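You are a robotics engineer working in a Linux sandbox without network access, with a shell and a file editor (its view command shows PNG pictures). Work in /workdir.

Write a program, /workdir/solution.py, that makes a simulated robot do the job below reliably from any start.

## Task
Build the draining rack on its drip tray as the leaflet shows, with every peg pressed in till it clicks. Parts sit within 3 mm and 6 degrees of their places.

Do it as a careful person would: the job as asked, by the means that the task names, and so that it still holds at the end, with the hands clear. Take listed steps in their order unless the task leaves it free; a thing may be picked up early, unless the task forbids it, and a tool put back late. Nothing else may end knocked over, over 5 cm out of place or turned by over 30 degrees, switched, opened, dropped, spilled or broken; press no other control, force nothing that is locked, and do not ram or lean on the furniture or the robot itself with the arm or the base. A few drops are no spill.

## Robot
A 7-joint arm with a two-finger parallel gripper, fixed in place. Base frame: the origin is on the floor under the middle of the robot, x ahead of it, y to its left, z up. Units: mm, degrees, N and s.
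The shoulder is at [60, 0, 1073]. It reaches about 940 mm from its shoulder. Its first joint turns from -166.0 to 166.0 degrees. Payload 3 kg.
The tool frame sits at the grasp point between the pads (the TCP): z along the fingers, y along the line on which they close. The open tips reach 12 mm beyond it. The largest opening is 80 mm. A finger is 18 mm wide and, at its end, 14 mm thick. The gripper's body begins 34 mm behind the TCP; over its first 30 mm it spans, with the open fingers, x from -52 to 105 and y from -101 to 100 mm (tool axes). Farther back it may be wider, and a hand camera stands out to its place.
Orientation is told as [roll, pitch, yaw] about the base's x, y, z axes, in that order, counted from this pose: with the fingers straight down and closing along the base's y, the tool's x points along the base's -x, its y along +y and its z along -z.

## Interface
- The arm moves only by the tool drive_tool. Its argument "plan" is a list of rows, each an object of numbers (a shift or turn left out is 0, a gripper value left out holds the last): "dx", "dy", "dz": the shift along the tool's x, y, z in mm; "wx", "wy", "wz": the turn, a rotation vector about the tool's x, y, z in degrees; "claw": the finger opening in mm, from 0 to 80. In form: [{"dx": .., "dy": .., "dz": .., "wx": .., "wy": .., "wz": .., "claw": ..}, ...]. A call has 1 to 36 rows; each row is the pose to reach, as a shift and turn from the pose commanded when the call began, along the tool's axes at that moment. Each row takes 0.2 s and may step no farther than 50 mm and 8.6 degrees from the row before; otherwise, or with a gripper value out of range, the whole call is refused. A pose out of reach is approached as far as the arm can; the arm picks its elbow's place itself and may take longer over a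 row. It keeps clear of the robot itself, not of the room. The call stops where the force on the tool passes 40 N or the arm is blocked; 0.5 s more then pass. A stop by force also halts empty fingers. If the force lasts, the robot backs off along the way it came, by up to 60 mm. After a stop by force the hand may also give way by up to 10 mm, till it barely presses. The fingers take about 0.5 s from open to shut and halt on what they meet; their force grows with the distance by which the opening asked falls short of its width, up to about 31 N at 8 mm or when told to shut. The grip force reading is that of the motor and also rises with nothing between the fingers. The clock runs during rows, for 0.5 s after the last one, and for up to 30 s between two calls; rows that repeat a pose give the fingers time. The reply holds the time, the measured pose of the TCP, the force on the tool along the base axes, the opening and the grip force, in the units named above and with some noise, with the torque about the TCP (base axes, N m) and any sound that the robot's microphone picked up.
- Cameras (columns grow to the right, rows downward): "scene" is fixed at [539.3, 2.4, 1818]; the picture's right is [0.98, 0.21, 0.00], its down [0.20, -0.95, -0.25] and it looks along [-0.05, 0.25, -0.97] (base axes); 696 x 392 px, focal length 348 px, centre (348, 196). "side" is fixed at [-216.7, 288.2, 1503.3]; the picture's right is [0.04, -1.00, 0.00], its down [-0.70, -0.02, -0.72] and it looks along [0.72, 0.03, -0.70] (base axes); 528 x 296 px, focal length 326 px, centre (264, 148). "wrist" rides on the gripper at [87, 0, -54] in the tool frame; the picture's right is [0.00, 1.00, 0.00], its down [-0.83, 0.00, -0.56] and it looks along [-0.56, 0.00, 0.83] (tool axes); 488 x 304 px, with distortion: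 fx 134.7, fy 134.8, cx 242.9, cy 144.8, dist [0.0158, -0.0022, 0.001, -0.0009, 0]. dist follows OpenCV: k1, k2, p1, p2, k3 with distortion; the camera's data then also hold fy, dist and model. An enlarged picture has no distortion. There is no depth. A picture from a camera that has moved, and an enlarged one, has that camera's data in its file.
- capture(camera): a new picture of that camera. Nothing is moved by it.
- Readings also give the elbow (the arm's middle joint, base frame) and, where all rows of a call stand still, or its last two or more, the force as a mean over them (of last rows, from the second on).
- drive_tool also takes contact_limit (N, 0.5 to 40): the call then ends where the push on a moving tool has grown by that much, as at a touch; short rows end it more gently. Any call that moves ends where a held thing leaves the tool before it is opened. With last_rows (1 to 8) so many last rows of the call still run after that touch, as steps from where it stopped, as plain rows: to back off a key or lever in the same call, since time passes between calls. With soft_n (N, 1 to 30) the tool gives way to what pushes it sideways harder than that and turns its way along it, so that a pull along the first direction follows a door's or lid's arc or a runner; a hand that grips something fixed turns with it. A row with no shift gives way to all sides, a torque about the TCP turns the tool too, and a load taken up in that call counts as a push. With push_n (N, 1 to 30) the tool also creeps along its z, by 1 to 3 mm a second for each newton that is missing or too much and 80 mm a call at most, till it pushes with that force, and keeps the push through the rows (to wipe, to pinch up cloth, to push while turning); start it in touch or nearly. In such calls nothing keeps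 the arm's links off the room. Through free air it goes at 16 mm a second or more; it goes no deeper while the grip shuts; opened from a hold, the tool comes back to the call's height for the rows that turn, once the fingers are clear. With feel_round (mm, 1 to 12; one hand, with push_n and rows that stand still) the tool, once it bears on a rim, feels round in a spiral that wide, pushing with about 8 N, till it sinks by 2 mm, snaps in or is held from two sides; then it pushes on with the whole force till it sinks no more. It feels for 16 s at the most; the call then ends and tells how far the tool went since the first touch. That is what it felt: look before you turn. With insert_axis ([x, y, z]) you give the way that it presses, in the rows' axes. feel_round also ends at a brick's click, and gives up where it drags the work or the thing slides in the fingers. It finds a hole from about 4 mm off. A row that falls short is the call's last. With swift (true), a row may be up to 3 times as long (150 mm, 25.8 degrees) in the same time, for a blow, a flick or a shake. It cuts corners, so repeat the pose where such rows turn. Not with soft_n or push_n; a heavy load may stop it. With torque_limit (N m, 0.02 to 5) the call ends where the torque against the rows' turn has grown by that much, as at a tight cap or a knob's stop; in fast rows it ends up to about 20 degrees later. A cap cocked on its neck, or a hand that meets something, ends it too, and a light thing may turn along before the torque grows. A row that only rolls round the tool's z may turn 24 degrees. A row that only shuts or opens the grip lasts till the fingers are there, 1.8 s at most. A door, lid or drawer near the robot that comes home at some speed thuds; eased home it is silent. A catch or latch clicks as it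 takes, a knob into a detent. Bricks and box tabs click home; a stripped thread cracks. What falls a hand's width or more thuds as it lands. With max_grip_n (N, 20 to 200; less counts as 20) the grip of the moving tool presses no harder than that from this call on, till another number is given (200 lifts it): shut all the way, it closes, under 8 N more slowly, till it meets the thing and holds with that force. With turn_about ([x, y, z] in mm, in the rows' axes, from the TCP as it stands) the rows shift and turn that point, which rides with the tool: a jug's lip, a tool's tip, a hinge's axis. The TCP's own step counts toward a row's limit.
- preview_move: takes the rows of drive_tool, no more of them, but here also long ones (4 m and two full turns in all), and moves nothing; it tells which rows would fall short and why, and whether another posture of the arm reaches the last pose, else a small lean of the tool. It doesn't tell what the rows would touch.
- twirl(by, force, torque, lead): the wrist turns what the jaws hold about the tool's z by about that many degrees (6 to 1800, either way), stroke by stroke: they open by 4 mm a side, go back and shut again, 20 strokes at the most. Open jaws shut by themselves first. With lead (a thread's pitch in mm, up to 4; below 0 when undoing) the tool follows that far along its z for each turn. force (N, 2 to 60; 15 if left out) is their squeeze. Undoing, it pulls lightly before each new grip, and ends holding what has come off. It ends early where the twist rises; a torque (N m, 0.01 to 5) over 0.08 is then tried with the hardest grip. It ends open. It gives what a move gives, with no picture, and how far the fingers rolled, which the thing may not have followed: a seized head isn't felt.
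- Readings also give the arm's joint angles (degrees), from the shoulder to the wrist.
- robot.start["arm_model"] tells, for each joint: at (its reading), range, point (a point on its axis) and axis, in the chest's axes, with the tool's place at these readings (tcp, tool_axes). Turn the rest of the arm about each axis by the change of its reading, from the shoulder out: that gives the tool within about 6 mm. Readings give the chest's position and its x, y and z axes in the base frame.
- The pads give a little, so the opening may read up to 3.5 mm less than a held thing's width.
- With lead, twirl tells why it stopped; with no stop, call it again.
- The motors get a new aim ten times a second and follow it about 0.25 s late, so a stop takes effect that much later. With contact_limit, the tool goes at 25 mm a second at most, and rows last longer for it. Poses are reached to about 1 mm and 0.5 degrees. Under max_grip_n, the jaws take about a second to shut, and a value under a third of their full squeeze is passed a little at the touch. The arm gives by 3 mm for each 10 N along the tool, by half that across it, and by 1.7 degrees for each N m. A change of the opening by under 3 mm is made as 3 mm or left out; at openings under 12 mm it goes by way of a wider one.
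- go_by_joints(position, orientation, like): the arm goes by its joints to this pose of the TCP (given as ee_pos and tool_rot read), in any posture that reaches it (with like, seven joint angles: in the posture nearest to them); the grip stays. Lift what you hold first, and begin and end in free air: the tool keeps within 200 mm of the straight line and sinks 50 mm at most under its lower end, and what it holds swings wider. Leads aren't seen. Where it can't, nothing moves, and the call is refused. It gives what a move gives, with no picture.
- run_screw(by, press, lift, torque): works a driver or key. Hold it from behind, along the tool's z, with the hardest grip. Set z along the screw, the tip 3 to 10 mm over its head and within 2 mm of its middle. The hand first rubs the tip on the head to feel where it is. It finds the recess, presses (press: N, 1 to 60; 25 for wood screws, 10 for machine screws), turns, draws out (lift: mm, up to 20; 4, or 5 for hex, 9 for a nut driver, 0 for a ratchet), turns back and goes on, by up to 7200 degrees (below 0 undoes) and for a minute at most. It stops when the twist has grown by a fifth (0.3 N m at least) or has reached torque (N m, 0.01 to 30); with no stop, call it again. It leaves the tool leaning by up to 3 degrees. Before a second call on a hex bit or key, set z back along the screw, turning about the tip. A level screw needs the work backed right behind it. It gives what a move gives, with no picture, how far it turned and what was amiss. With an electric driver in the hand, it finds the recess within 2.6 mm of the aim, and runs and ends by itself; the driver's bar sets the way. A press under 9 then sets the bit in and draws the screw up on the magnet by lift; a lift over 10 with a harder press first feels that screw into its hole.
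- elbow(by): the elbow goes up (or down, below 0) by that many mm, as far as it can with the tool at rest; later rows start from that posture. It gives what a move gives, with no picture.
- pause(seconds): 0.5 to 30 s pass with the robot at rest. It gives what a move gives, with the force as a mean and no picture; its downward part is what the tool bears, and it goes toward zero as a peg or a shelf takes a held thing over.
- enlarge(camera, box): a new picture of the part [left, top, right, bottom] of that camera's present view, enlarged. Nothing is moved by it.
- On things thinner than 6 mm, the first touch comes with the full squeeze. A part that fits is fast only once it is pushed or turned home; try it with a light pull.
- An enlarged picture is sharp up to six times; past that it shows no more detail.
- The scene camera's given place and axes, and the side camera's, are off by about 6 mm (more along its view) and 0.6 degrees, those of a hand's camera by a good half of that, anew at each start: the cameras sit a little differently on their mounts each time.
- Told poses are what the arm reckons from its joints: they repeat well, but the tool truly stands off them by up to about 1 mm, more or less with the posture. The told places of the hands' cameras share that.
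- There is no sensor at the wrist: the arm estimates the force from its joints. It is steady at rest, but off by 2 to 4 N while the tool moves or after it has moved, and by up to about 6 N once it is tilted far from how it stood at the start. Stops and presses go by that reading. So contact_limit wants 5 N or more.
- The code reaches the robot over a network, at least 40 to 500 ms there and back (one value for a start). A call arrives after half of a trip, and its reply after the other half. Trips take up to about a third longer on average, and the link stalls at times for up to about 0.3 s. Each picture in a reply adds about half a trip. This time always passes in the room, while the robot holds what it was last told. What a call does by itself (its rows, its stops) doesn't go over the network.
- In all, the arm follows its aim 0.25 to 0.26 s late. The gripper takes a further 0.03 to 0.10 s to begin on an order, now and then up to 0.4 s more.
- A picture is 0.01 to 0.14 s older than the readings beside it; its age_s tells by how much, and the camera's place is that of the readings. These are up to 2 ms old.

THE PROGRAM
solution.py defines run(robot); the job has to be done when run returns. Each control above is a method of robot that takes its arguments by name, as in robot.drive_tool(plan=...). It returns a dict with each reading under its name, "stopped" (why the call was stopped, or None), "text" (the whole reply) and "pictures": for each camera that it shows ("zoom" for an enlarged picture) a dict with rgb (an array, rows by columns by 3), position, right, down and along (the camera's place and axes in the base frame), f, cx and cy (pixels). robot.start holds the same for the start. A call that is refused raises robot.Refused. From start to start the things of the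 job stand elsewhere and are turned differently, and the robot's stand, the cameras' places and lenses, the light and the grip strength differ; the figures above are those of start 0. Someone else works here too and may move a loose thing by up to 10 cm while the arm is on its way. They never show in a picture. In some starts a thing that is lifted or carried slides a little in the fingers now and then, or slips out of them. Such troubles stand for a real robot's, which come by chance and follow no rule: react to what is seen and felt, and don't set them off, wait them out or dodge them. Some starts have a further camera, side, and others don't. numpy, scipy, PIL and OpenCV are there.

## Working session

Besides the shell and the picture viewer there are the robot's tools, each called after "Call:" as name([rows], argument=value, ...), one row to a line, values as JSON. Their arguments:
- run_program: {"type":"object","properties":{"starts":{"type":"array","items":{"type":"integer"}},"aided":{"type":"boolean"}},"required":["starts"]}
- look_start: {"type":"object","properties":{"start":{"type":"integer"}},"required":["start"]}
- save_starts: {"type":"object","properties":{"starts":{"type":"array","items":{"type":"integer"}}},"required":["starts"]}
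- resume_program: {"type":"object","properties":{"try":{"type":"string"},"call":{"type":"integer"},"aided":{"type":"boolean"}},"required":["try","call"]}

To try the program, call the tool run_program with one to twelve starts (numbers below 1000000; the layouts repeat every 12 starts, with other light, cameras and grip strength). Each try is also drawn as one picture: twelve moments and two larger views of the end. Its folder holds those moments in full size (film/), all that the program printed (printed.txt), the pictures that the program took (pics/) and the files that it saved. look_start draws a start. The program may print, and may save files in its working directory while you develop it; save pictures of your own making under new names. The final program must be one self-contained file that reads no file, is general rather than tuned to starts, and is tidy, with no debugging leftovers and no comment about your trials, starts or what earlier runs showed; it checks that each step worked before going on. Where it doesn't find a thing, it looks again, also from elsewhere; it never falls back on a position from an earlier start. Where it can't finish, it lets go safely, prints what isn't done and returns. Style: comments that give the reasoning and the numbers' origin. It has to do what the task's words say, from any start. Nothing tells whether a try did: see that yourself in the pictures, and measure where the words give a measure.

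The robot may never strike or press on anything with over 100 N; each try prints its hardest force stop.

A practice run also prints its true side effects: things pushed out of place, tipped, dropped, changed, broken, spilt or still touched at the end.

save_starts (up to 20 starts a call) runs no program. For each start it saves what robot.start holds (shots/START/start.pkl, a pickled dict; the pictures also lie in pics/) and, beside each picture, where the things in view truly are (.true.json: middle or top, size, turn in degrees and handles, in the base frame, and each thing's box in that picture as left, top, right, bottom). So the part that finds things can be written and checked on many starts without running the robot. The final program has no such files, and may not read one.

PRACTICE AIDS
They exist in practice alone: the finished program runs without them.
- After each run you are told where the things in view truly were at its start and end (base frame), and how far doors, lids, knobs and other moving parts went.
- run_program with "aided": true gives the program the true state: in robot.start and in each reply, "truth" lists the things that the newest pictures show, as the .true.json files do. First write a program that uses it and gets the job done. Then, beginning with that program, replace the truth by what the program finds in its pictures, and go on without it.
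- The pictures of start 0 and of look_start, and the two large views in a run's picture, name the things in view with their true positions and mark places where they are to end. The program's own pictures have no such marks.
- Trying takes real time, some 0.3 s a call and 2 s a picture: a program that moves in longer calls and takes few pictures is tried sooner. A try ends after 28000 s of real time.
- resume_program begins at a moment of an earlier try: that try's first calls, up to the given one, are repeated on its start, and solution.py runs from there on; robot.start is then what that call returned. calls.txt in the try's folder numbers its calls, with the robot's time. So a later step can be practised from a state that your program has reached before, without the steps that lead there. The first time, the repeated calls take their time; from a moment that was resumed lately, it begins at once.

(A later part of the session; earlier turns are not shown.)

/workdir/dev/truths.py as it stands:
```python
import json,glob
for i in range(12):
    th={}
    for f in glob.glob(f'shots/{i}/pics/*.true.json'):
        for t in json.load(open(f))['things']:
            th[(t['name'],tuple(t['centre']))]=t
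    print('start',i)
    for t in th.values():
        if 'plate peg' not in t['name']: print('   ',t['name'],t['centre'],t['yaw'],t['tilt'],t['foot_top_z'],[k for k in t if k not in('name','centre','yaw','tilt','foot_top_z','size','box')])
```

View /workdir/dev/a.png

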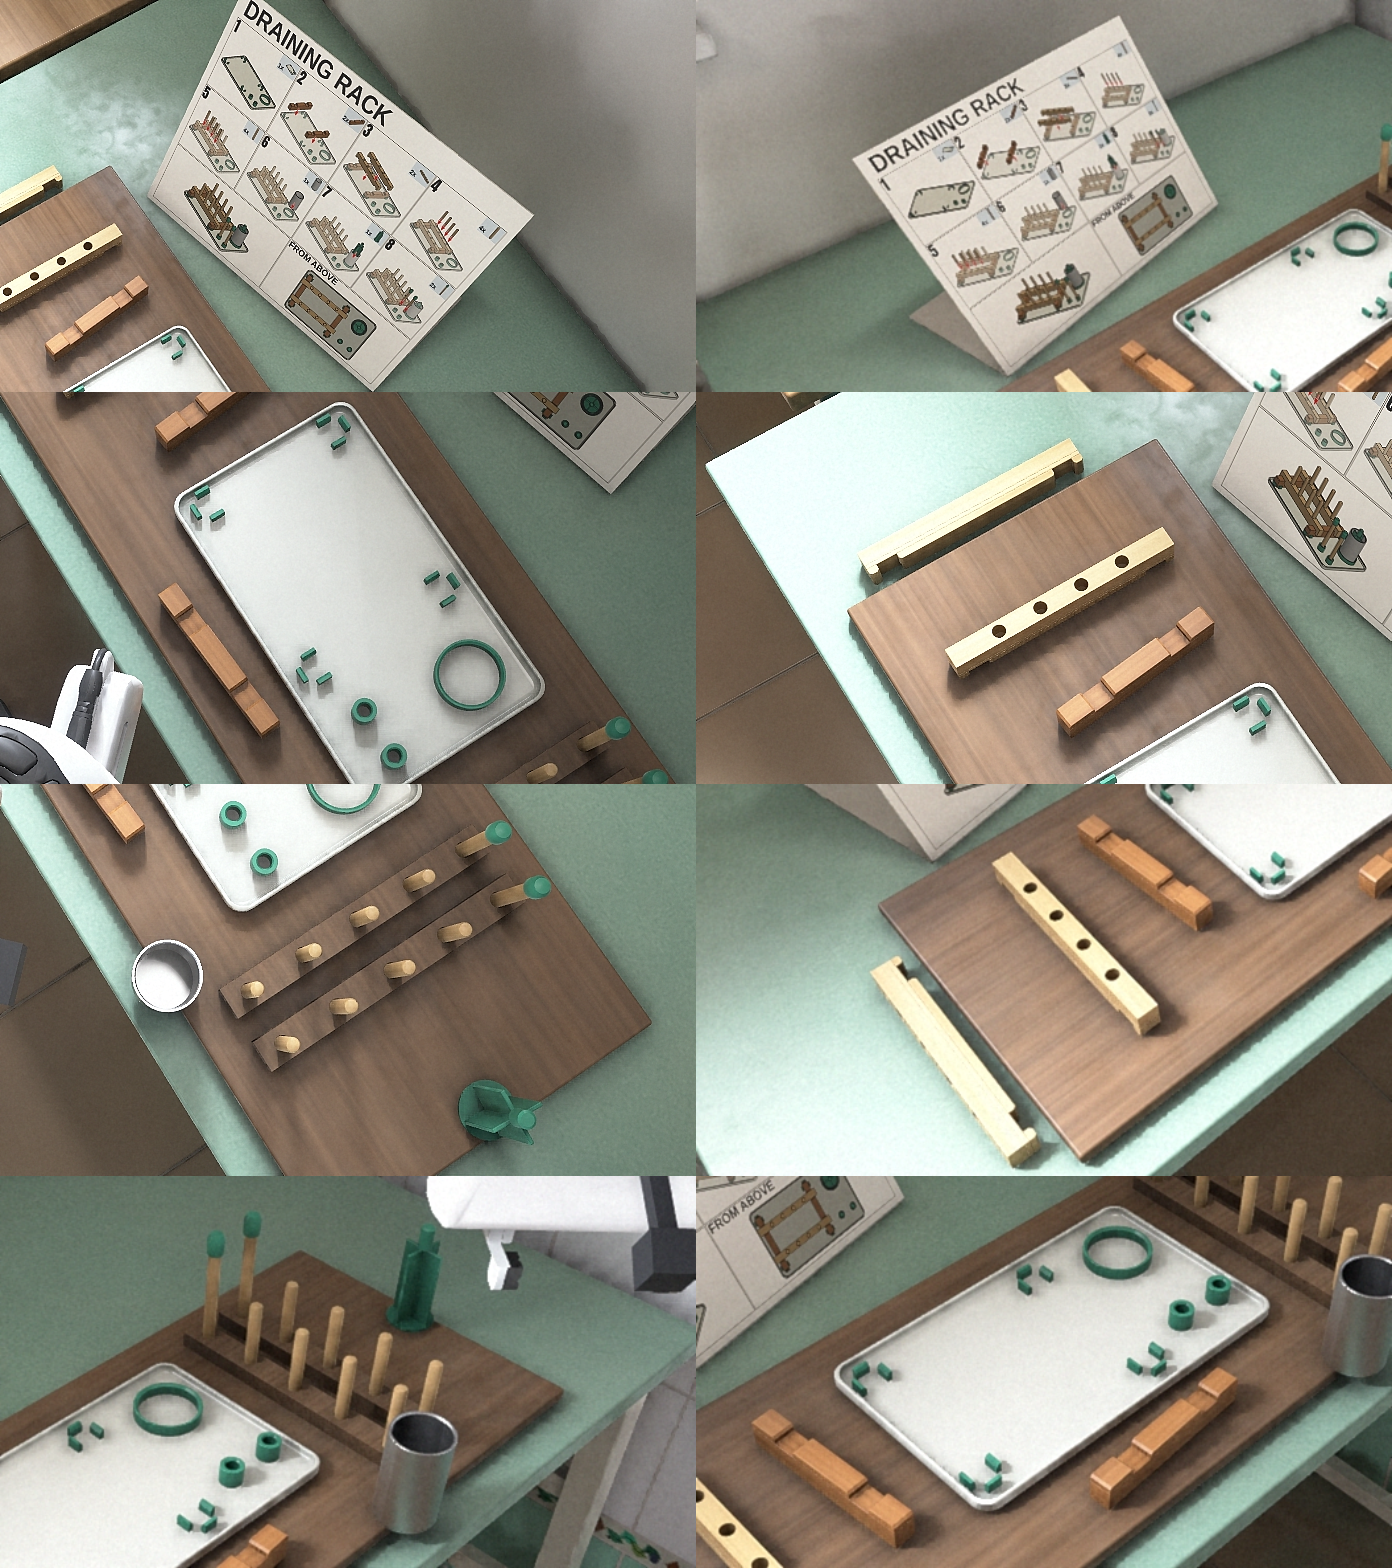

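View /workdir/runs/003_start0/film.png

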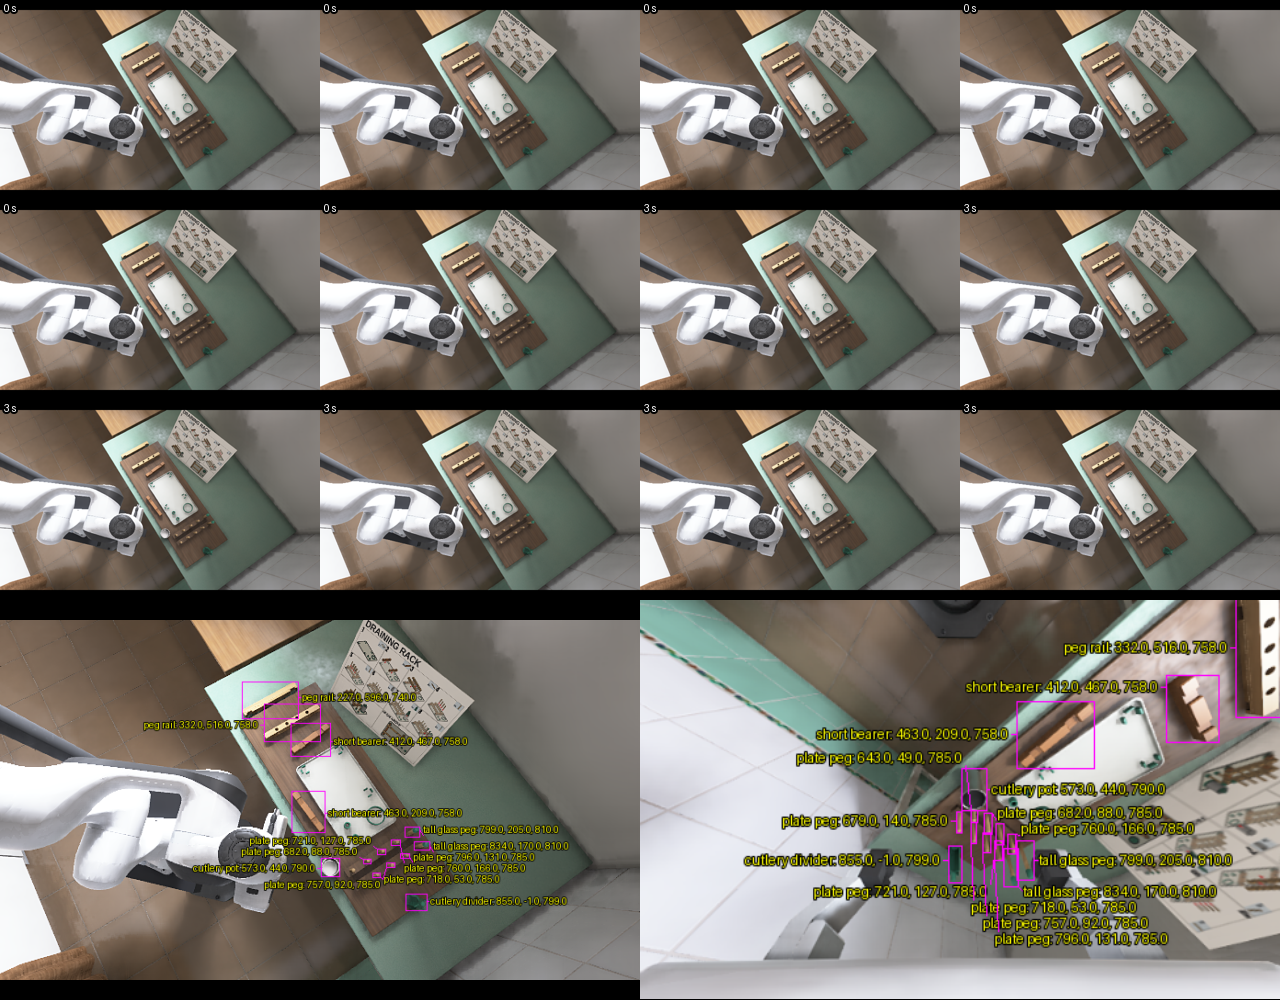

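```bash
cd /workdir; cat > solution.py <<'E'
import numpy as np
def run(robot):
    # start 4
    for b in ([375,45,445,100],[415,70,485,125],[445,95,515,150],[358,72,428,127],[390,95,460,150],[420,115,490,170],[355,95,425,150],[395,135,465,190]):
        r=robot.enlarge(camera='scene',box=b)
E
```

```text
(no output)
```

Call:
run_program(starts=[4], aided=true)

```text
start 4: the program ran to its end; ended at 1 s after 8 calls; force stops 0; side effects: none; picture: runs/004_start4/film.png
truly, at the start (base frame, mm): short bearer middle [356.0, 687.0, 758.0], turned 50.0 degrees; short bearer middle [359.0, 470.0, 758.0], turned 42.0 degrees; peg rail middle [368.0, 552.0, 758.0], turned 45.0 degrees; peg rail middle [329.0, 590.0, 758.0], turned 45.0 degrees; cutlery pot middle [947.0, 103.0, 790.0], turned 141.0 degrees; cutlery divider middle [863.0, 75.0, 799.0], turned -102.0 degrees; plate peg middle [679.0, 85.0, 785.0], turned -45.0 degrees; plate peg middle [718.0, 124.0, 785.0], turned -45.0 degrees; plate peg middle [757.0, 163.0, 785.0], turned -45.0 degrees; plate peg middle [796.0, 202.0, 785.0], turned -45.0 degrees; plate peg middle [714.0, 49.0, 785.0], turned -45.0 degrees; plate peg middle [753.0, 88.0, 785.0], turned -45.0 degrees; plate peg middle [792.0, 127.0, 785.0], turned -45.0 degrees; plate peg middle [831.0, 166.0, 785.0], turned -45.0 degrees; tall glass peg middle [834.0, 240.0, 810.0], turned -45.0 degrees; tall glass peg middle [870.0, 205.0, 810.0], turned -45.0 degrees
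truly, at the end (base frame, mm): short bearer middle [356.0, 687.0, 758.0], turned 50.0 degrees; short bearer middle [359.0, 470.0, 758.0], turned 42.0 degrees; peg rail middle [368.0, 552.0, 758.0], turned 45.0 degrees; peg rail middle [329.0, 590.0, 758.0], turned 45.0 degrees; cutlery pot middle [947.0, 103.0, 790.0], turned 141.0 degrees; cutlery divider middle [863.0, 75.0, 799.0], turned -102.0 degrees; plate peg middle [679.0, 85.0, 785.0], turned -45.0 degrees; plate peg middle [718.0, 124.0, 785.0], turned -45.0 degrees; plate peg middle [757.0, 163.0, 785.0], turned -45.0 degrees; plate peg middle [796.0, 202.0, 785.0], turned -45.0 degrees; plate peg middle [714.0, 49.0, 785.0], turned -45.0 degrees; plate peg middle [753.0, 88.0, 785.0], turned -45.0 degrees; plate peg middle [792.0, 127.0, 785.0], turned -45.0 degrees; plate peg middle [831.0, 166.0, 785.0], turned -45.0 degrees; tall glass peg middle [834.0, 240.0, 810.0], turned -45.0 degrees; tall glass peg middle [870.0, 205.0, 810.0], turned -45.0 degrees
```

```bash
cd /workdir; cat > dev/mont.py <<'E'
import cv2,numpy as np,sys
# usage: mont.py out cols width files...
out,cols,w=sys.argv[1],int(sys.argv[2]),int(sys.argv[3])
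ims=[]
for f in sys.argv[4:]:
    im=cv2.imread(f); h=int(round(im.shape[0]*w/im.shape[1]))
    im=cv2.resize(im,(w,h),interpolation=cv2.INTER_AREA if w<im.shape[1] else cv2.INTER_CUBIC)
    cv2.putText(im,f.split('/')[-1][:-4],(4,14),0,0.45,(0,0,255),1)
    ims.append(im)
H=max(i.shape[0] for i in ims)
ims=[cv2.copyMakeBorder(i,0,H-i.shape[0],0,0,cv2.BORDER_CONSTANT) for i in ims]
while len(ims)%cols: ims.append(np.zeros_like(ims[0]))
cv2.imwrite(out,np.vstack([np.hstack(ims[r:r+cols]) for r in range(0,len(ims),cols)]))
E
python3 dev/mont.py dev/a.png 2 696 runs/004*/pics/*zoom.png
```

```text
(no output)
```

View /workdir/dev/a.png

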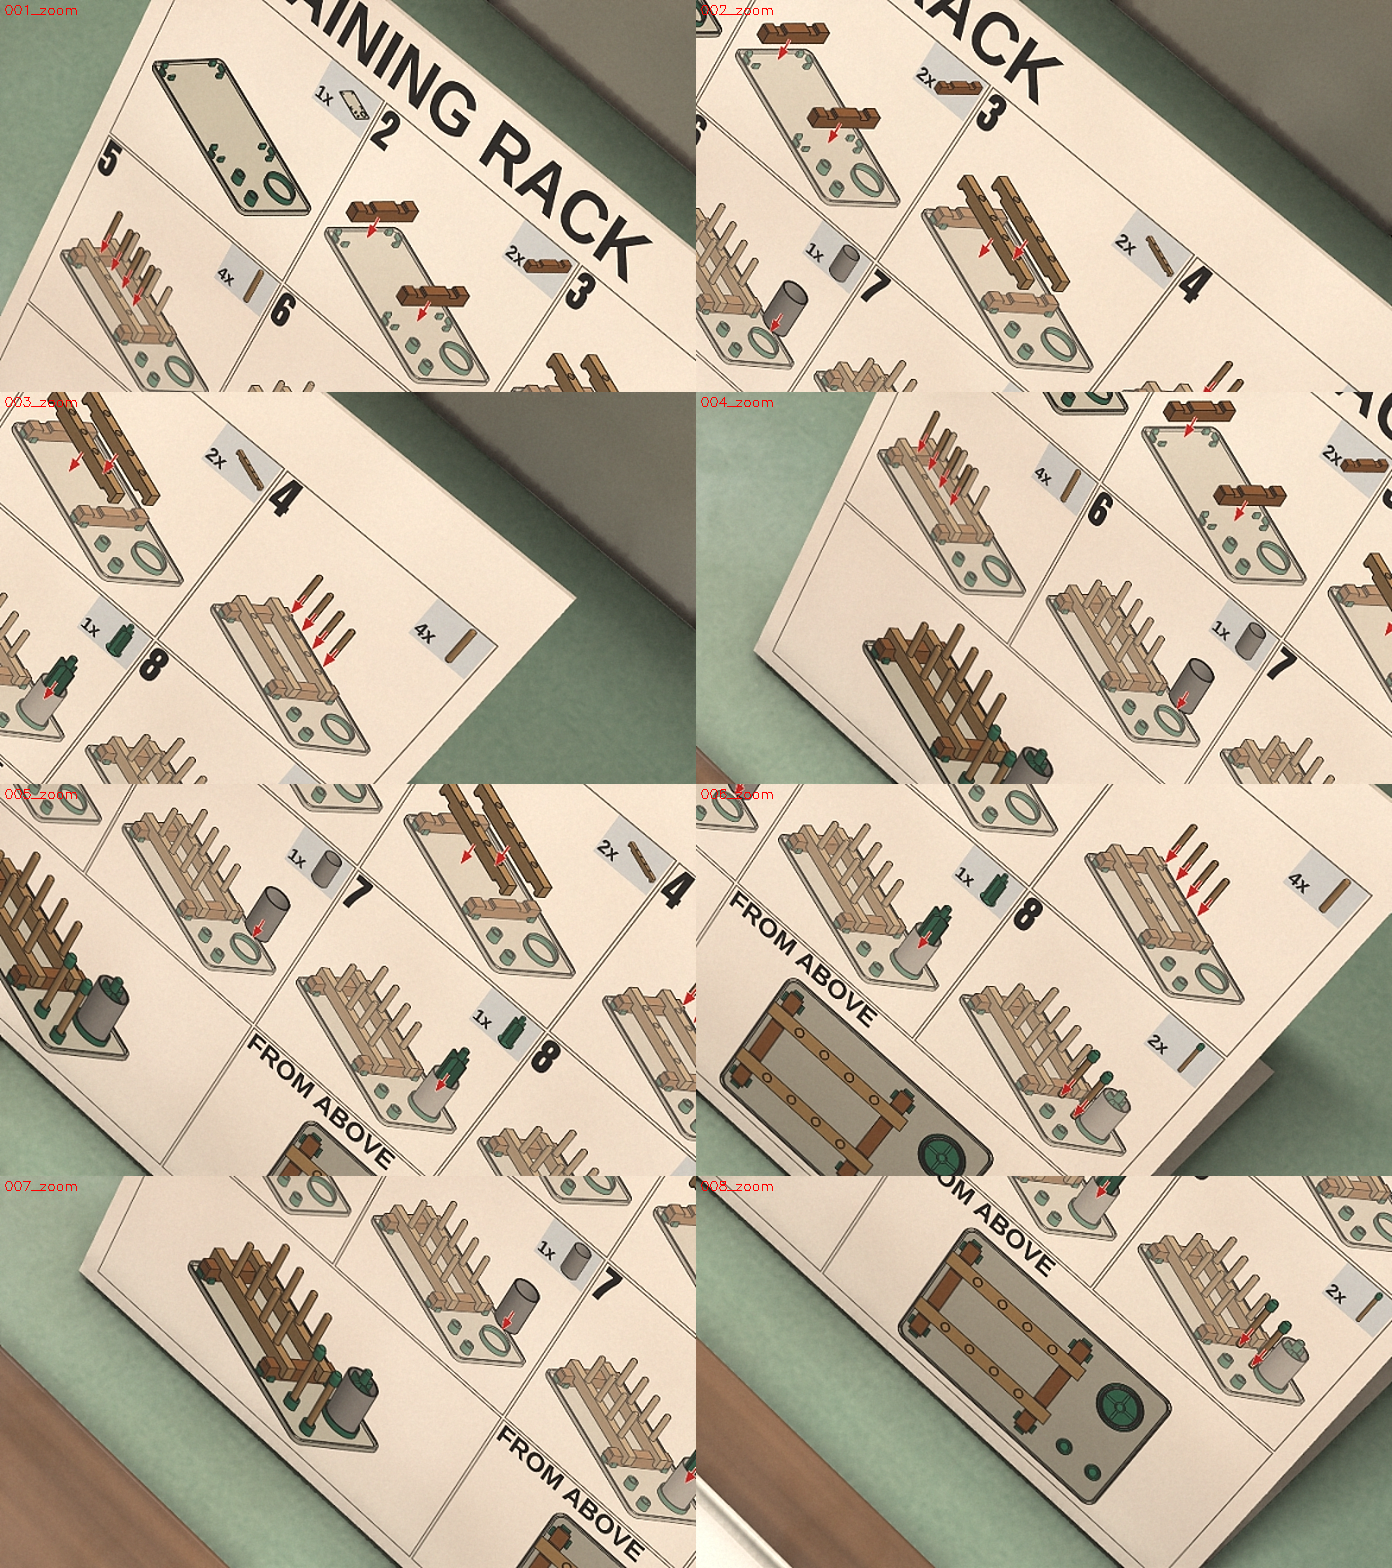

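```bash
cd /workdir
cat > dev/base.py <<'E'
import numpy as np, time, pickle
from scipy.spatial.transform import Rotation as Rot
R0=np.diag([-1.,1,-1])
def rot_of(rpy): return Rot.from_euler('xyz',rpy,degrees=True).as_matrix()@R0
def rpy_of(R): return Rot.from_matrix(R@R0).as_euler('xyz',degrees=True)
def Rz(a): return Rot.from_euler('z',a,degrees=True).as_matrix()
def tool(yaw,tilt=0): return Rz(yaw)@Rot.from_euler('y',-tilt,degrees=True).as_matrix()@R0
class A:
    def __init__(s,robot):
        s.r=robot; s.last=robot.start; s.shots=[]
    def pose(s): return np.array(s.last['ee_pos']),rot_of(s.last['tool_rot'])
    def move(s,p,R,claw=None,step=40,**kw):
        p0,Ra=s.pose(); d=Ra.T@(np.array(p,float)-p0); w=Rot.from_matrix(Ra.T@R).as_rotvec(degrees=True)
        n=int(max(1,np.ceil(np.linalg.norm(d)/step),np.ceil(np.linalg.norm(w)/8)))
        rows=[]
        for i in range(1,n+1):
            t=i/n; r=dict(zip(('dx','dy','dz','wx','wy','wz'),map(float,np.r_[d*t,w*t])))
            if claw is not None: r['claw']=claw
            rows.append(r)
        t0=time.time(); s.last=s.r.drive_tool(plan=rows,**kw)
        print('move',n,np.round(p,1),np.round(rpy_of(R),1),'->',s.last['ee_pos'],s.last['tool_rot'],s.last['wrist_force'],s.last['width'],s.last['stopped'],list(s.last['pictures']),'t',round(time.time()-t0,1))
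        return s.last
    def zoom(s,box,cam='wrist'):
        t0=time.time(); r=s.r.enlarge(camera=cam,box=list(box)); p=dict(r['pictures']['zoom']); p['ee']=s.pose(); p['cam']=cam; s.shots.append(p); print('zoom',round(time.time()-t0,1)); return p
    def cap(s,cam='wrist'):
        t0=time.time(); r=s.r.capture(camera=cam); p=dict(r['pictures'][cam]); p['ee']=s.pose(); p['cam']=cam; s.shots.append(p); print('cap',round(time.time()-t0,1)); return p
E
cat dev/base.py > solution.py; cat >> solution.py <<'E'
def run(robot):
    a=A(robot)
    print(robot.start.keys()); 
    # start 10: tray centre approx
    c=np.array([545,265.,745])
    r=a.move([c[0],c[1],1000],tool(45)); print(r['text']); print(r.keys())
    for yaw,z in ((45,900),(-45,900),(135,900),(-100,900),(45,830)):
        p=c+Rz(yaw)@[30,0,0]; p[2]=z
        a.move(p,tool(yaw))
        a.cap()
        a.zoom([122,20,366,172])
    a.move([c[0],c[1],1000],tool(45),claw=0)
    a.zoom([182,150,304,304])
    a.cap('scene');a.cap('side')
    print(robot.preview_move(plan=[dict(dx=-500)])['text'])
    pickle.dump(a.shots,open('shots.pkl','wb'))
E
```

```text
(no output)
```

Call:
run_program(starts=[10], aided=true)

```text
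start 10: the program ran to its end; ended at 21 s after 21 calls; force stops 0; side effects: none; picture: runs/005_start10/film.png
truly, at the start (base frame, mm): short bearer middle [361.0, 389.0, 758.0], turned 45.0 degrees; short bearer middle [322.0, 428.0, 758.0], turned 45.0 degrees; peg rail middle [297.0, 481.0, 758.0], turned 45.0 degrees; peg rail middle [258.0, 520.0, 758.0], turned 45.0 degrees; cutlery pot middle [817.0, -59.0, 790.0], turned 60.0 degrees; cutlery divider middle [665.0, -93.0, 799.0], turned -89.0 degrees; plate peg middle [608.0, 14.0, 785.0], turned -45.0 degrees; plate peg middle [647.0, 53.0, 785.0], turned -45.0 degrees; plate peg middle [686.0, 92.0, 785.0], turned -45.0 degrees; plate peg middle [725.0, 131.0, 785.0], turned -45.0 degrees; plate peg middle [643.0, -21.0, 785.0], turned -45.0 degrees; plate peg middle [682.0, 18.0, 785.0], turned -45.0 degrees; plate peg middle [721.0, 57.0, 785.0], turned -45.0 degrees; plate peg middle [760.0, 95.0, 785.0], turned -45.0 degrees; tall glass peg middle [764.0, 170.0, 810.0], turned -45.0 degrees; tall glass peg middle [799.0, 134.0, 810.0], turned -45.0 degrees
truly, at the end (base frame, mm): short bearer middle [361.0, 389.0, 758.0], turned 45.0 degrees; short bearer middle [322.0, 428.0, 758.0], turned 45.0 degrees; peg rail middle [297.0, 481.0, 758.0], turned 45.0 degrees; peg rail middle [258.0, 520.0, 758.0], turned 45.0 degrees; cutlery pot middle [817.0, -59.0, 790.0], turned 60.0 degrees; cutlery divider middle [665.0, -93.0, 799.0], turned -89.0 degrees; plate peg middle [608.0, 14.0, 785.0], turned -45.0 degrees; plate peg middle [647.0, 53.0, 785.0], turned -45.0 degrees; plate peg middle [686.0, 92.0, 785.0], turned -45.0 degrees; plate peg middle [725.0,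 131.0, 785.0], turned -45.0 degrees; plate peg middle [643.0, -21.0, 785.0], turned -45.0 degrees; plate peg middle [682.0, 18.0, 785.0], turned -45.0 degrees; plate peg middle [721.0, 57.0, 785.0], turned -45.0 degrees; plate peg middle [760.0, 95.0, 785.0], turned -45.0 degrees; tall glass peg middle [764.0, 170.0, 810.0], turned -45.0 degrees; tall glass peg middle [799.0, 134.0, 810.0], turned -45.0 degrees
dict_keys(['stopped', 'text', 'clock', 'ee_pos', 'tool_rot', 'wrist_force', 'moment', 'width', 'grasp_force', 'joint angles', 'elbow', 'chest position', 'chest axes', 'truth', 'pictures', 'arm_model'])
move 10 [ 545.  265. 1000.] [ 0.  0. 45.] -> [545.5, 265.1, 1000.2] [0.3, 0.1, 45.3] [0.8, 0.8, 0.7] 80.0 None [] t 0.4
clock: 2.6
ee_pos: [545.5, 265.1, 1000.2]
tool_rot: [0.3, 0.1, 45.3]
wrist_force: [0.8, 0.8, 0.7]
moment: [-0.02, 0.22, -0.05]
width: 80.0
grasp_force: 0.1
joint angles: [48.9, 6.0, -20.7, 122.5, 2.9, 52.2, -18.8]
elbow: [154.1, 63.1, 1379.1]
joints allow a turn about the tool's z of: [140.0, -190.0]
chest position: [0.1, 0.1, 1073.1]
chest axes: [[1.0, 0.0, 0.0], [0.0, 1.0, 0.0], [0.0, 0.0, 1.0]]
dict_keys(['stopped', 'text', 'clock', 'ee_pos', 'tool_rot', 'wrist_force', 'moment', 'width', 'grasp_force', 'joint angles', 'elbow', "joints allow a turn about the tool's z of", 'chest position', 'chest axes', 'truth', 'pictures'])
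move 3 [566.2 286.2 900. ] [ 0.  0. 45.] -> [566.1, 285.6, 899.9] [0.0, 0.0, 44.6] [0.7, 0.9, 1.2] 80.0 None [] t 0.2
cap 0.4
zoom 0.2
move 12 [566.2 243.8 900. ] [  0.   0. -45.] -> [566.1, 243.8, 900.1] [0.2, -0.2, -45.0] [0.3, 0.8, 1.2] 80.0 None [] t 0.5
cap 0.3
zoom 0.2
move 23 [523.8 286.2 900. ] [  0.   0. 135.] -> [524.4, 286.4, 899.8] [0.3, 0.1, 135.2] [0.9, 0.7, 0.4] 80.0 None [] t 0.9
cap 0.5
zoom 0.2
move 16 [539.8 235.5 900. ] [   0.    0. -100.] -> [538.9, 235.2, 900.0] [0.3, 0.1, -100.1] [-0.6, -0.2, 1.5] 80.0 None [] t 0.7
cap 0.4
zoom 0.2
move 19 [566.2 286.2 830. ] [ 0.  0. 45.] -> [542.5, 244.6, 888.8] [0.3, 0.1, -77.6] [0.8, 0.1, 1.3] 80.0 None [] t 0.4
cap 0.3
zoom 0.2
move 16 [ 545.  265. 1000.] [ 0.  0. 45.] -> [542.2, 244.9, 888.7] [0.3, 0.0, -77.6] [0.8, 0.1, 1.3] 0.0 None [] t 0.3
zoom 0.2
cap 0.3
cap 0.2
would fall short: row 1 (row 1: joint 2, 7 at its end (1 is at the shoulder); short by 491.0 mm and 1.0 degrees; another posture of the arm reaches the last pose)
```

```bash
cd /workdir; ls runs/005*/ runs/005*/pics | tr '\n' ' '; P=runs/005_start10/pics; python3 dev/mont.py dev/a.png 2 732 $(ls $P/*.png | sed -n '4,7p;12,16p')
```

```text
runs/005_start10/: calls.txt film film.png pics printed.txt shots.pkl solution.py  runs/005_start10/pics: 000_scene.json 000_scene.png 000_side.json 000_side.png 000_wrist.json 000_wrist.png 003_wrist.json 003_wrist.png 004_zoom.json 004_zoom.png 007_wrist.json 007_wrist.png 008_zoom.json 008_zoom.png 011_wrist.json 011_wrist.png 012_zoom.json 012_zoom.png 014_wrist.json 014_wrist.png 015_zoom.json 015_zoom.png 018_wrist.json 018_wrist.png 019_zoom.json 019_zoom.png 021_zoom.json 021_zoom.png 022_scene.json 022_scene.png 023_side.json 023_side.png 
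```

View /workdir/dev/a.png

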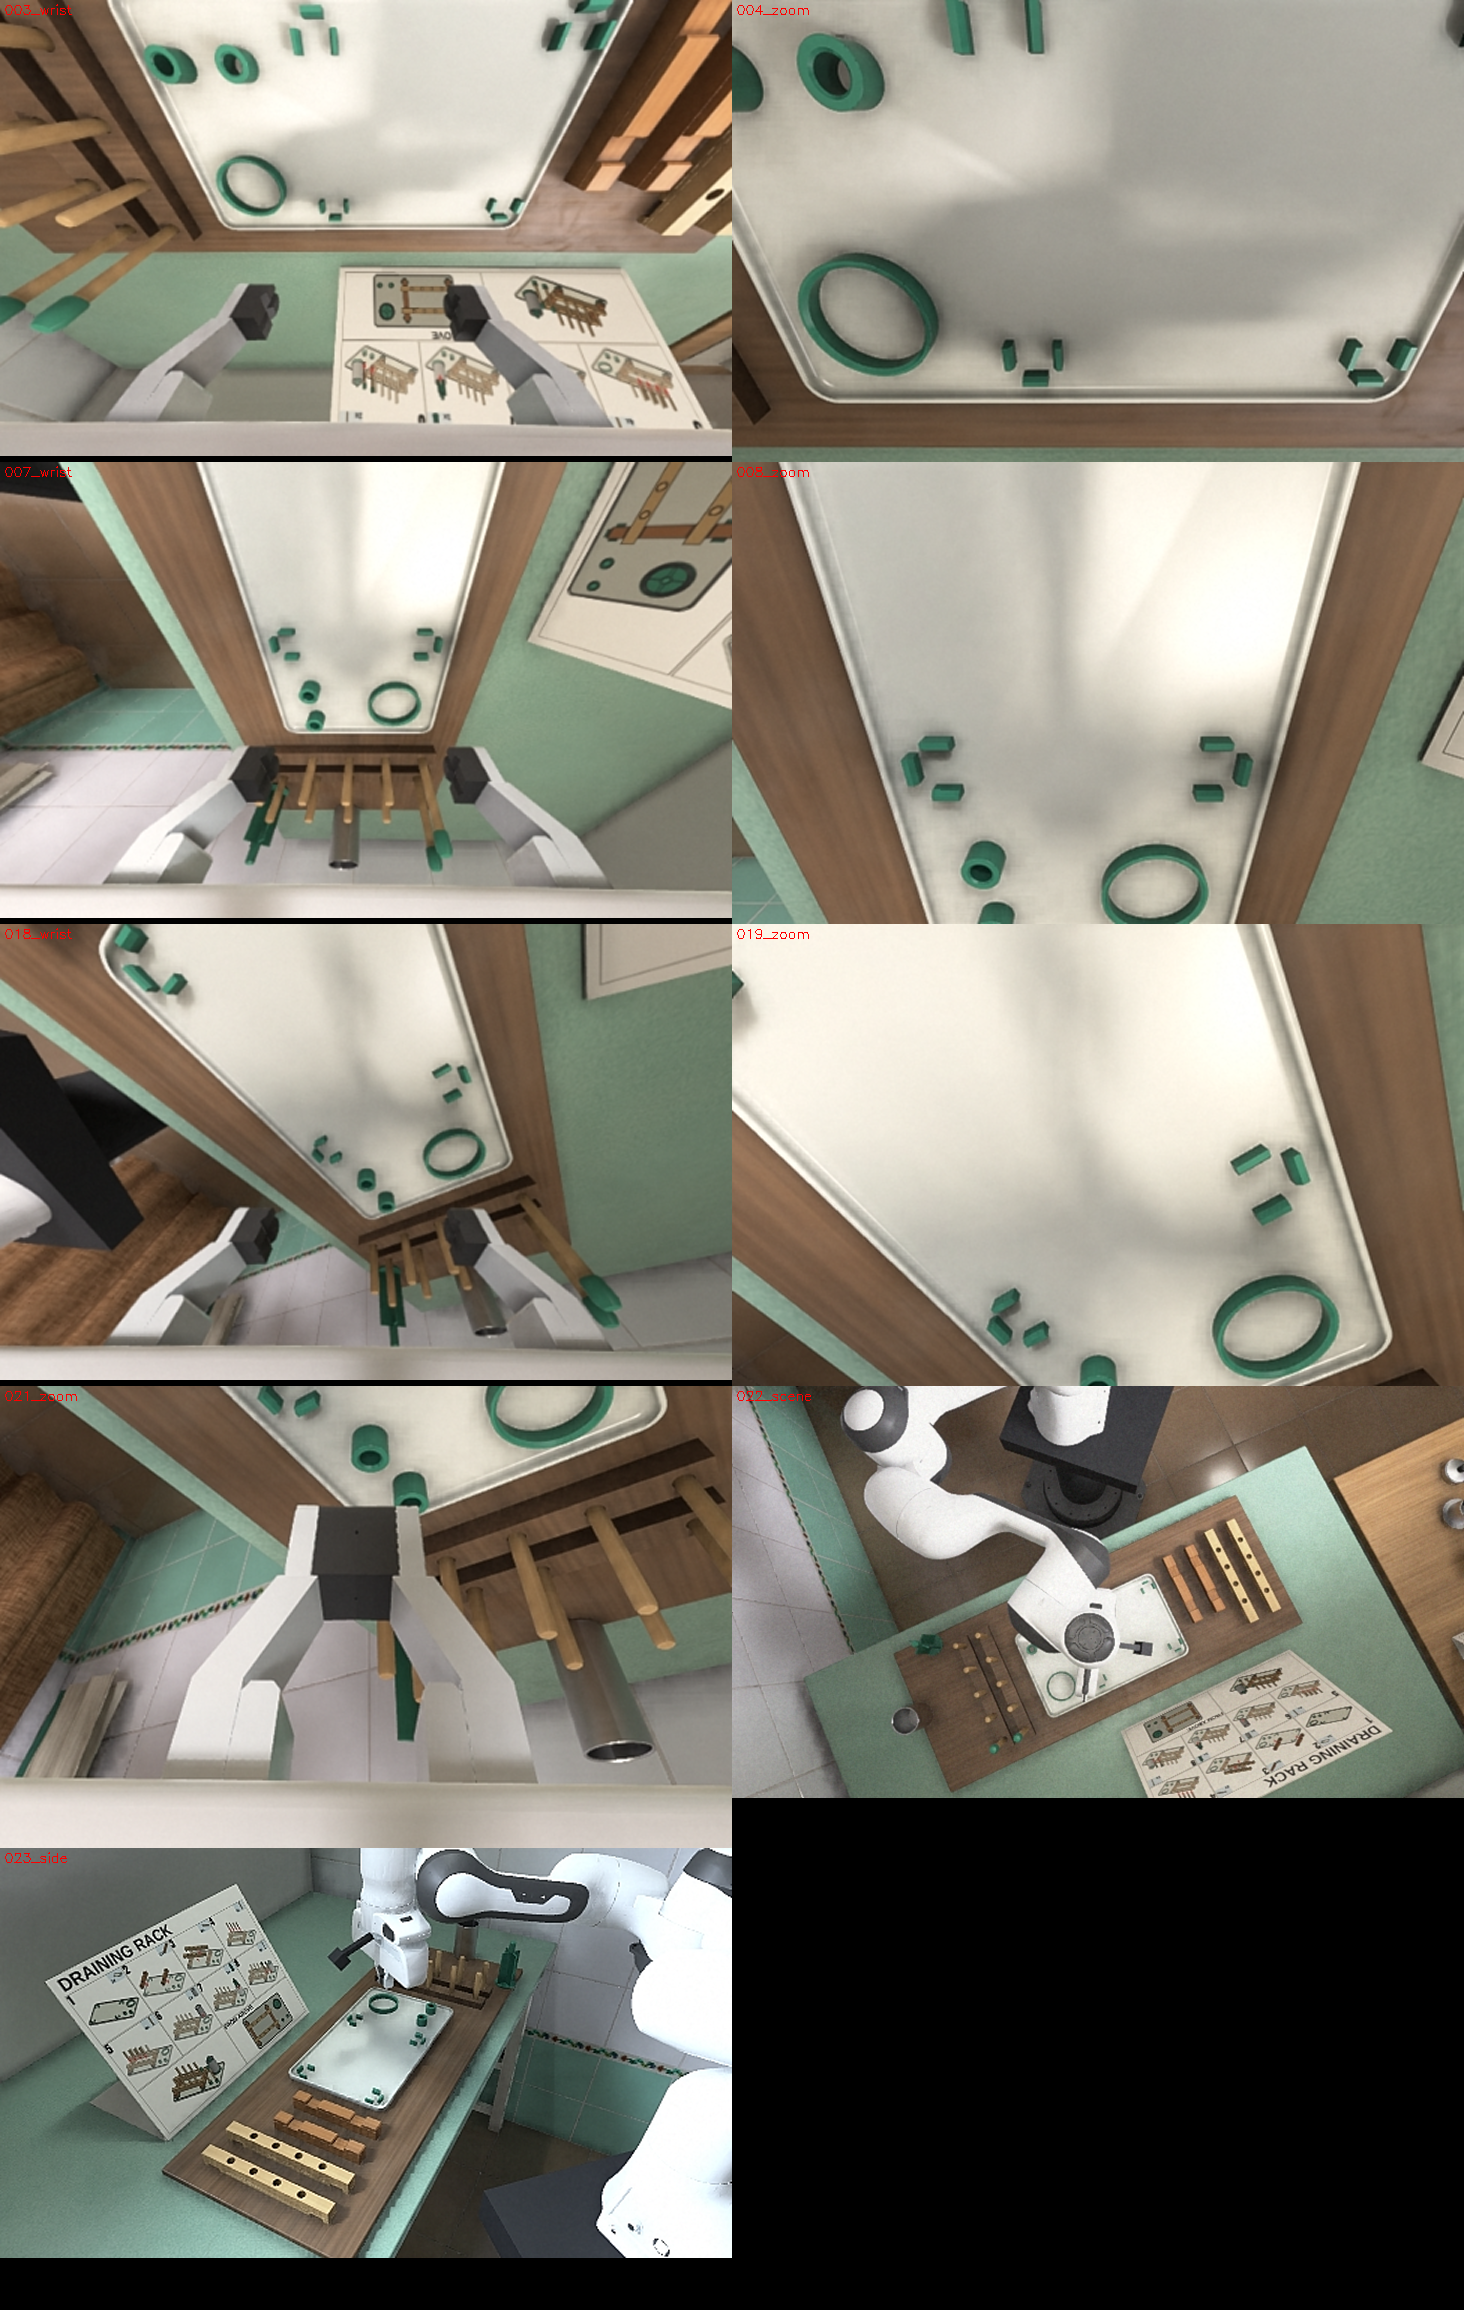

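```bash
cd /workdir; cat > dev/base.py <<'E'
import numpy as np, time, pickle
from scipy.spatial.transform import Rotation as Rot
R0=np.diag([-1.,1,-1])
def rot_of(rpy): return Rot.from_euler('xyz',rpy,degrees=True).as_matrix()@R0
def rpy_of(R): return Rot.from_matrix(R@R0).as_euler('xyz',degrees=True)
def Rz(a): return Rot.from_euler('z',a,degrees=True).as_matrix()
def tool(yaw,tilt=0,roll=0): return Rz(yaw)@Rot.from_euler('y',-tilt,degrees=True).as_matrix()@Rot.from_euler('x',roll,degrees=True).as_matrix()@R0
def split(p,R):
    z=R[:,2]; ax=np.cross([0,0,-1],z); n=np.linalg.norm(ax)
    sw=ax/n*np.arctan2(n,-z[2]) if n>1e-9 else np.zeros(3)
    M=Rot.from_rotvec(sw).as_matrix().T@R@R0
    psi=np.degrees(np.arctan2(M[1,0],M[0,0])); w=p-200*z; az=np.degrees(np.arctan2(w[1],w[0]-60))
    return sw,az+(psi-az+135)%360-135
class A:
    def __init__(s,robot):
        s.r=robot; s.last=robot.start; s.shots=[]; s.log=[]; s.quiet=False
    def pose(s): return np.array(s.last['ee_pos']),rot_of(s.last['tool_rot'])
    def show(s,tag):
        l=s.last; s.log.append((l['joint angles'],l['ee_pos'],l['tool_rot']))
        extra=[x for x in l['text'].split('\n') if x.split(':')[0] not in ('clock','ee_pos','tool_rot','wrist_force','moment','width','grasp_force','joint angles','elbow','chest position','chest axes',"joints allow a turn about the tool's z of")]
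        if not s.quiet or l['stopped']: print(tag,l['ee_pos'],l['tool_rot'],'F',l['wrist_force'],'w',l['width'],l['grasp_force'],extra)
    def move(s,p,R,claw=None,step=40,hold=0,**kw):
        p=np.array(p,float); p0,Ra=s.pose(); s0,t0=split(p0,Ra); s1,t1=split(p,R)
        n=int(max(1,np.ceil(np.linalg.norm(p-p0)/step),np.ceil((abs(t1-t0)+np.degrees(np.linalg.norm(s1-s0)))/8)))
        P=[(p0+(p-p0)*t,Rot.from_rotvec(s0+(s1-s0)*t).as_matrix()@Rz(t0+(t1-t0)*t)@R0) for t in np.arange(1,n+1)/n]
        P+=[P[-1]]*hold
        while P:
            part,P=P[:18],P[18:]
            if P and len(P)<=18 and abs(t1-t0)<170: part,P=part+P,[]
            p0,Ra=s.pose(); rows=[]
            for q,Q in part:
                r=dict(zip(('dx','dy','dz','wx','wy','wz'),map(float,np.r_[Ra.T@(q-p0),Rot.from_matrix(Ra.T@Q).as_rotvec(degrees=True)])))
                if claw is not None: r['claw']=claw
                rows.append(r)
            s.last=s.r.drive_tool(plan=rows,**kw)
            if s.last['stopped']: break
        e=np.linalg.norm(s.pose()[0]-p)
        s.show('move e=%.1f'%e)
        return s.last
    def zoom(s,box,cam='wrist',tag=''):
        r=s.r.enlarge(camera=cam,box=[int(b) for b in box]); p=dict(r['pictures']['zoom']); p['ee']=s.pose(); p['cam']=cam; p['tag']=tag; p['width']=s.last['width']; p['truth']=r.get('truth'); s.shots.append(p); return p
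    def cap(s,cam='wrist',tag=''):
        r=s.r.capture(camera=cam); p=dict(r['pictures'][cam]); p['ee']=s.pose(); p['cam']=cam; p['tag']=tag; p['width']=s.last['width']; p['truth']=r.get('truth'); s.shots.append(p); return p
    def aim(s,c,rad,cam='wrist',tag=''):
        if cam=='wrist':
            p,R=s.pose(); C=p+R@[87,0,-54]; M=R@np.array([[0,1,0],[-.8266,0,-.5628],[-.5628,0,.8266]]).T; f,cx,cy,W,H=134.7,242.9,144.8,488,304
        else:
            k=s.r.start['pictures'][cam]; C=k['position']; M=np.array([k['right'],k['down'],k['along']]).T; f,cx,cy=k['f'],k['cx'],k['cy']; H,W=k['rgb'].shape[:2]
        d=M.T@(np.array(c)-C); u,v=cx+f*d[0]/d[2],cy+f*d[1]/d[2]; h=min(max(f*rad/d[2],H/12),H/2); w=h*W/H
        u=np.clip(u,w,W-w); v=np.clip(v,h,H-h)
        return s.zoom([u-w,v-h,u+w,v+h],cam,tag)
E
cat dev/base.py > solution.py; cat >> solution.py <<'E'
def run(robot):
    a=A(robot); a.quiet=True
    def view(c,yaw,z,rad,tag,tilt=0,back=0):
        c=np.array(c,float); p=c+Rz(yaw)@[-back,0,0]; p[2]=z
        a.move(p,tool(yaw,tilt)); a.aim(c,rad,tag=tag)
    a.move([400,350,1000],tool(45))
    U=Rz(-45)
    c=np.array([545,265.,748])
    for yaw in (-45,45,135,215):
        view(c,yaw,980,110,'tray',back=-20)
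    for du,dv in ((110,40),(110,-55),(30,70),(30,-70),(-150,70),(-150,-70)):
        for yaw in (-45,45,135):
            view(c+U@[du,dv,0],yaw,905,38,'feat')
    for cc,tag,rad in (([361,389,758],'bearer',70),([258,520,758],'rail',90)):
        for yaw,tilt,back in ((135,0,0),(45,0,0),(-30,0,0),(-45,25,50),(135,25,50)):
            view(cc,yaw,860,rad,tag,tilt,back)
    a.move([400,350,1000],tool(45))
    for yaw,tilt,back in ((-45,0,40),(45,0,0),(45,20,120),(135,0,0),(0,10,50)):
        view([704,74,790],yaw,930,110,'holder',tilt,back)
        a.aim([643,-21,790],50,tag='peg'); a.aim([764,170,810],70,tag='tall')
    for cc,tag in (([817,-59,790],'pot'),([665,-93,799],'divider')):
        for yaw,tilt,back in ((-45,15,40),(45,0,20),(0,30,110),(-90,0,20),(150,0,20)):
            view(cc,yaw,930,65,tag,tilt,back)
    a.move([500,250,1000],tool(45))
    for yaw in (0,45,90,135,180):
        a.move([500,250,950],tool(yaw),claw=40); a.aim([500,250,1010],110,'side','hand')
    pickle.dump((a.shots,a.log),open('shots.pkl','wb'))
E
```

```text
(no output)
```

Call:
run_program(starts=[10])

```text
start 10: the program ran to its end; ended at 200 s after 128 calls; force stops 0; side effects: none; picture: runs/006_start10/film.png
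truly, at the start (base frame, mm): short bearer middle [361.0, 389.0, 758.0], turned 45.0 degrees; short bearer middle [322.0, 428.0, 758.0], turned 45.0 degrees; peg rail middle [297.0, 481.0, 758.0], turned 45.0 degrees; peg rail middle [258.0, 520.0, 758.0], turned 45.0 degrees; cutlery pot middle [817.0, -59.0, 790.0], turned 60.0 degrees; cutlery divider middle [665.0, -93.0, 799.0], turned -89.0 degrees; plate peg middle [608.0, 14.0, 785.0], turned -45.0 degrees; plate peg middle [647.0, 53.0, 785.0], turned -45.0 degrees; plate peg middle [686.0, 92.0, 785.0], turned -45.0 degrees; plate peg middle [725.0, 131.0, 785.0], turned -45.0 degrees; plate peg middle [643.0, -21.0, 785.0], turned -45.0 degrees; plate peg middle [682.0, 18.0, 785.0], turned -45.0 degrees; plate peg middle [721.0, 57.0, 785.0], turned -45.0 degrees; plate peg middle [760.0, 95.0, 785.0], turned -45.0 degrees; tall glass peg middle [764.0, 170.0, 810.0], turned -45.0 degrees; tall glass peg middle [799.0, 134.0, 810.0], turned -45.0 degrees
truly, at the end (base frame, mm): short bearer middle [361.0, 389.0, 758.0], turned 45.0 degrees; short bearer middle [322.0, 428.0, 758.0], turned 45.0 degrees; peg rail middle [297.0, 481.0, 758.0], turned 45.0 degrees; peg rail middle [258.0, 520.0, 758.0], turned 45.0 degrees; cutlery pot middle [817.0, -59.0, 790.0], turned 60.0 degrees; cutlery divider middle [665.0, -93.0, 799.0], turned -89.0 degrees; plate peg middle [608.0, 14.0, 785.0], turned -45.0 degrees; plate peg middle [647.0, 53.0, 785.0], turned -45.0 degrees; plate peg middle [686.0, 92.0, 785.0], turned -45.0 degrees; plate peg middle [725.0, 131.0, 785.0], turned -45.0 degrees; plate peg middle [643.0, -21.0, 785.0], turned -45.0 degrees; plate peg middle [682.0, 18.0, 785.0],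 turned -45.0 degrees; plate peg middle [721.0, 57.0, 785.0], turned -45.0 degrees; plate peg middle [760.0, 95.0, 785.0], turned -45.0 degrees; tall glass peg middle [764.0, 170.0, 810.0], turned -45.0 degrees; tall glass peg middle [799.0, 134.0, 810.0], turned -45.0 degrees
```

```bash
cd /workdir; cat > dev/pick.py <<'E'
import pickle,sys,cv2,numpy as np
# pick.py pkl cols width idx...
S=pickle.load(open(sys.argv[1],'rb'))[0]; cols,w=int(sys.argv[2]),int(sys.argv[3])
if len(sys.argv)==4: print([(i,s['tag']) for i,s in enumerate(S)]); sys.exit()
ims=[]
for i in map(int,sys.argv[4:]):
    im=cv2.resize(S[i]['rgb'][...,::-1],(w,int(w*.625)),interpolation=cv2.INTER_CUBIC); cv2.putText(im,f'{i} {S[i]["tag"]}',(4,14),0,.5,(0,0,255),1); ims.append(im)
while len(ims)%cols: ims.append(np.zeros_like(ims[0]))
cv2.imwrite('dev/a.png',np.vstack([np.hstack(ims[r:r+cols]) for r in range(0,len(ims),cols)]))
E
python3 dev/pick.py runs/006_start10/shots.pkl 3 488;  python3 dev/pick.py runs/006_start10/shots.pkl 3 488 4 8 10 22 25 27 30 36 37 43 47 48 52 53 54 57 59 61
```

```text
[(0, 'tray'), (1, 'tray'), (2, 'tray'), (3, 'tray'), (4, 'feat'), (5, 'feat'), (6, 'feat'), (7, 'feat'), (8, 'feat'), (9, 'feat'), (10, 'feat'), (11, 'feat'), (12, 'feat'), (13, 'feat'), (14, 'feat'), (15, 'feat'), (16, 'feat'), (17, 'feat'), (18, 'feat'), (19, 'feat'), (20, 'feat'), (21, 'feat'), (22, 'bearer'), (23, 'bearer'), (24, 'bearer'), (25, 'bearer'), (26, 'bearer'), (27, 'rail'), (28, 'rail'), (29, 'rail'), (30, 'rail'), (31, 'rail'), (32, 'holder'), (33, 'peg'), (34, 'tall'), (35, 'holder'), (36, 'peg'), (37, 'tall'), (38, 'holder'), (39, 'peg'), (40, 'tall'), (41, 'holder'), (42, 'peg'), (43, 'tall'), (44, 'holder'), (45, 'peg'), (46, 'tall'), (47, 'pot'), (48, 'pot'), (49, 'pot'), (50, 'pot'),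 (51, 'pot'), (52, 'divider'), (53, 'divider'), (54, 'divider'), (55, 'divider'), (56, 'divider'), (57, 'hand'), (58, 'hand'), (59, 'hand'), (60, 'hand'), (61, 'hand')]
```

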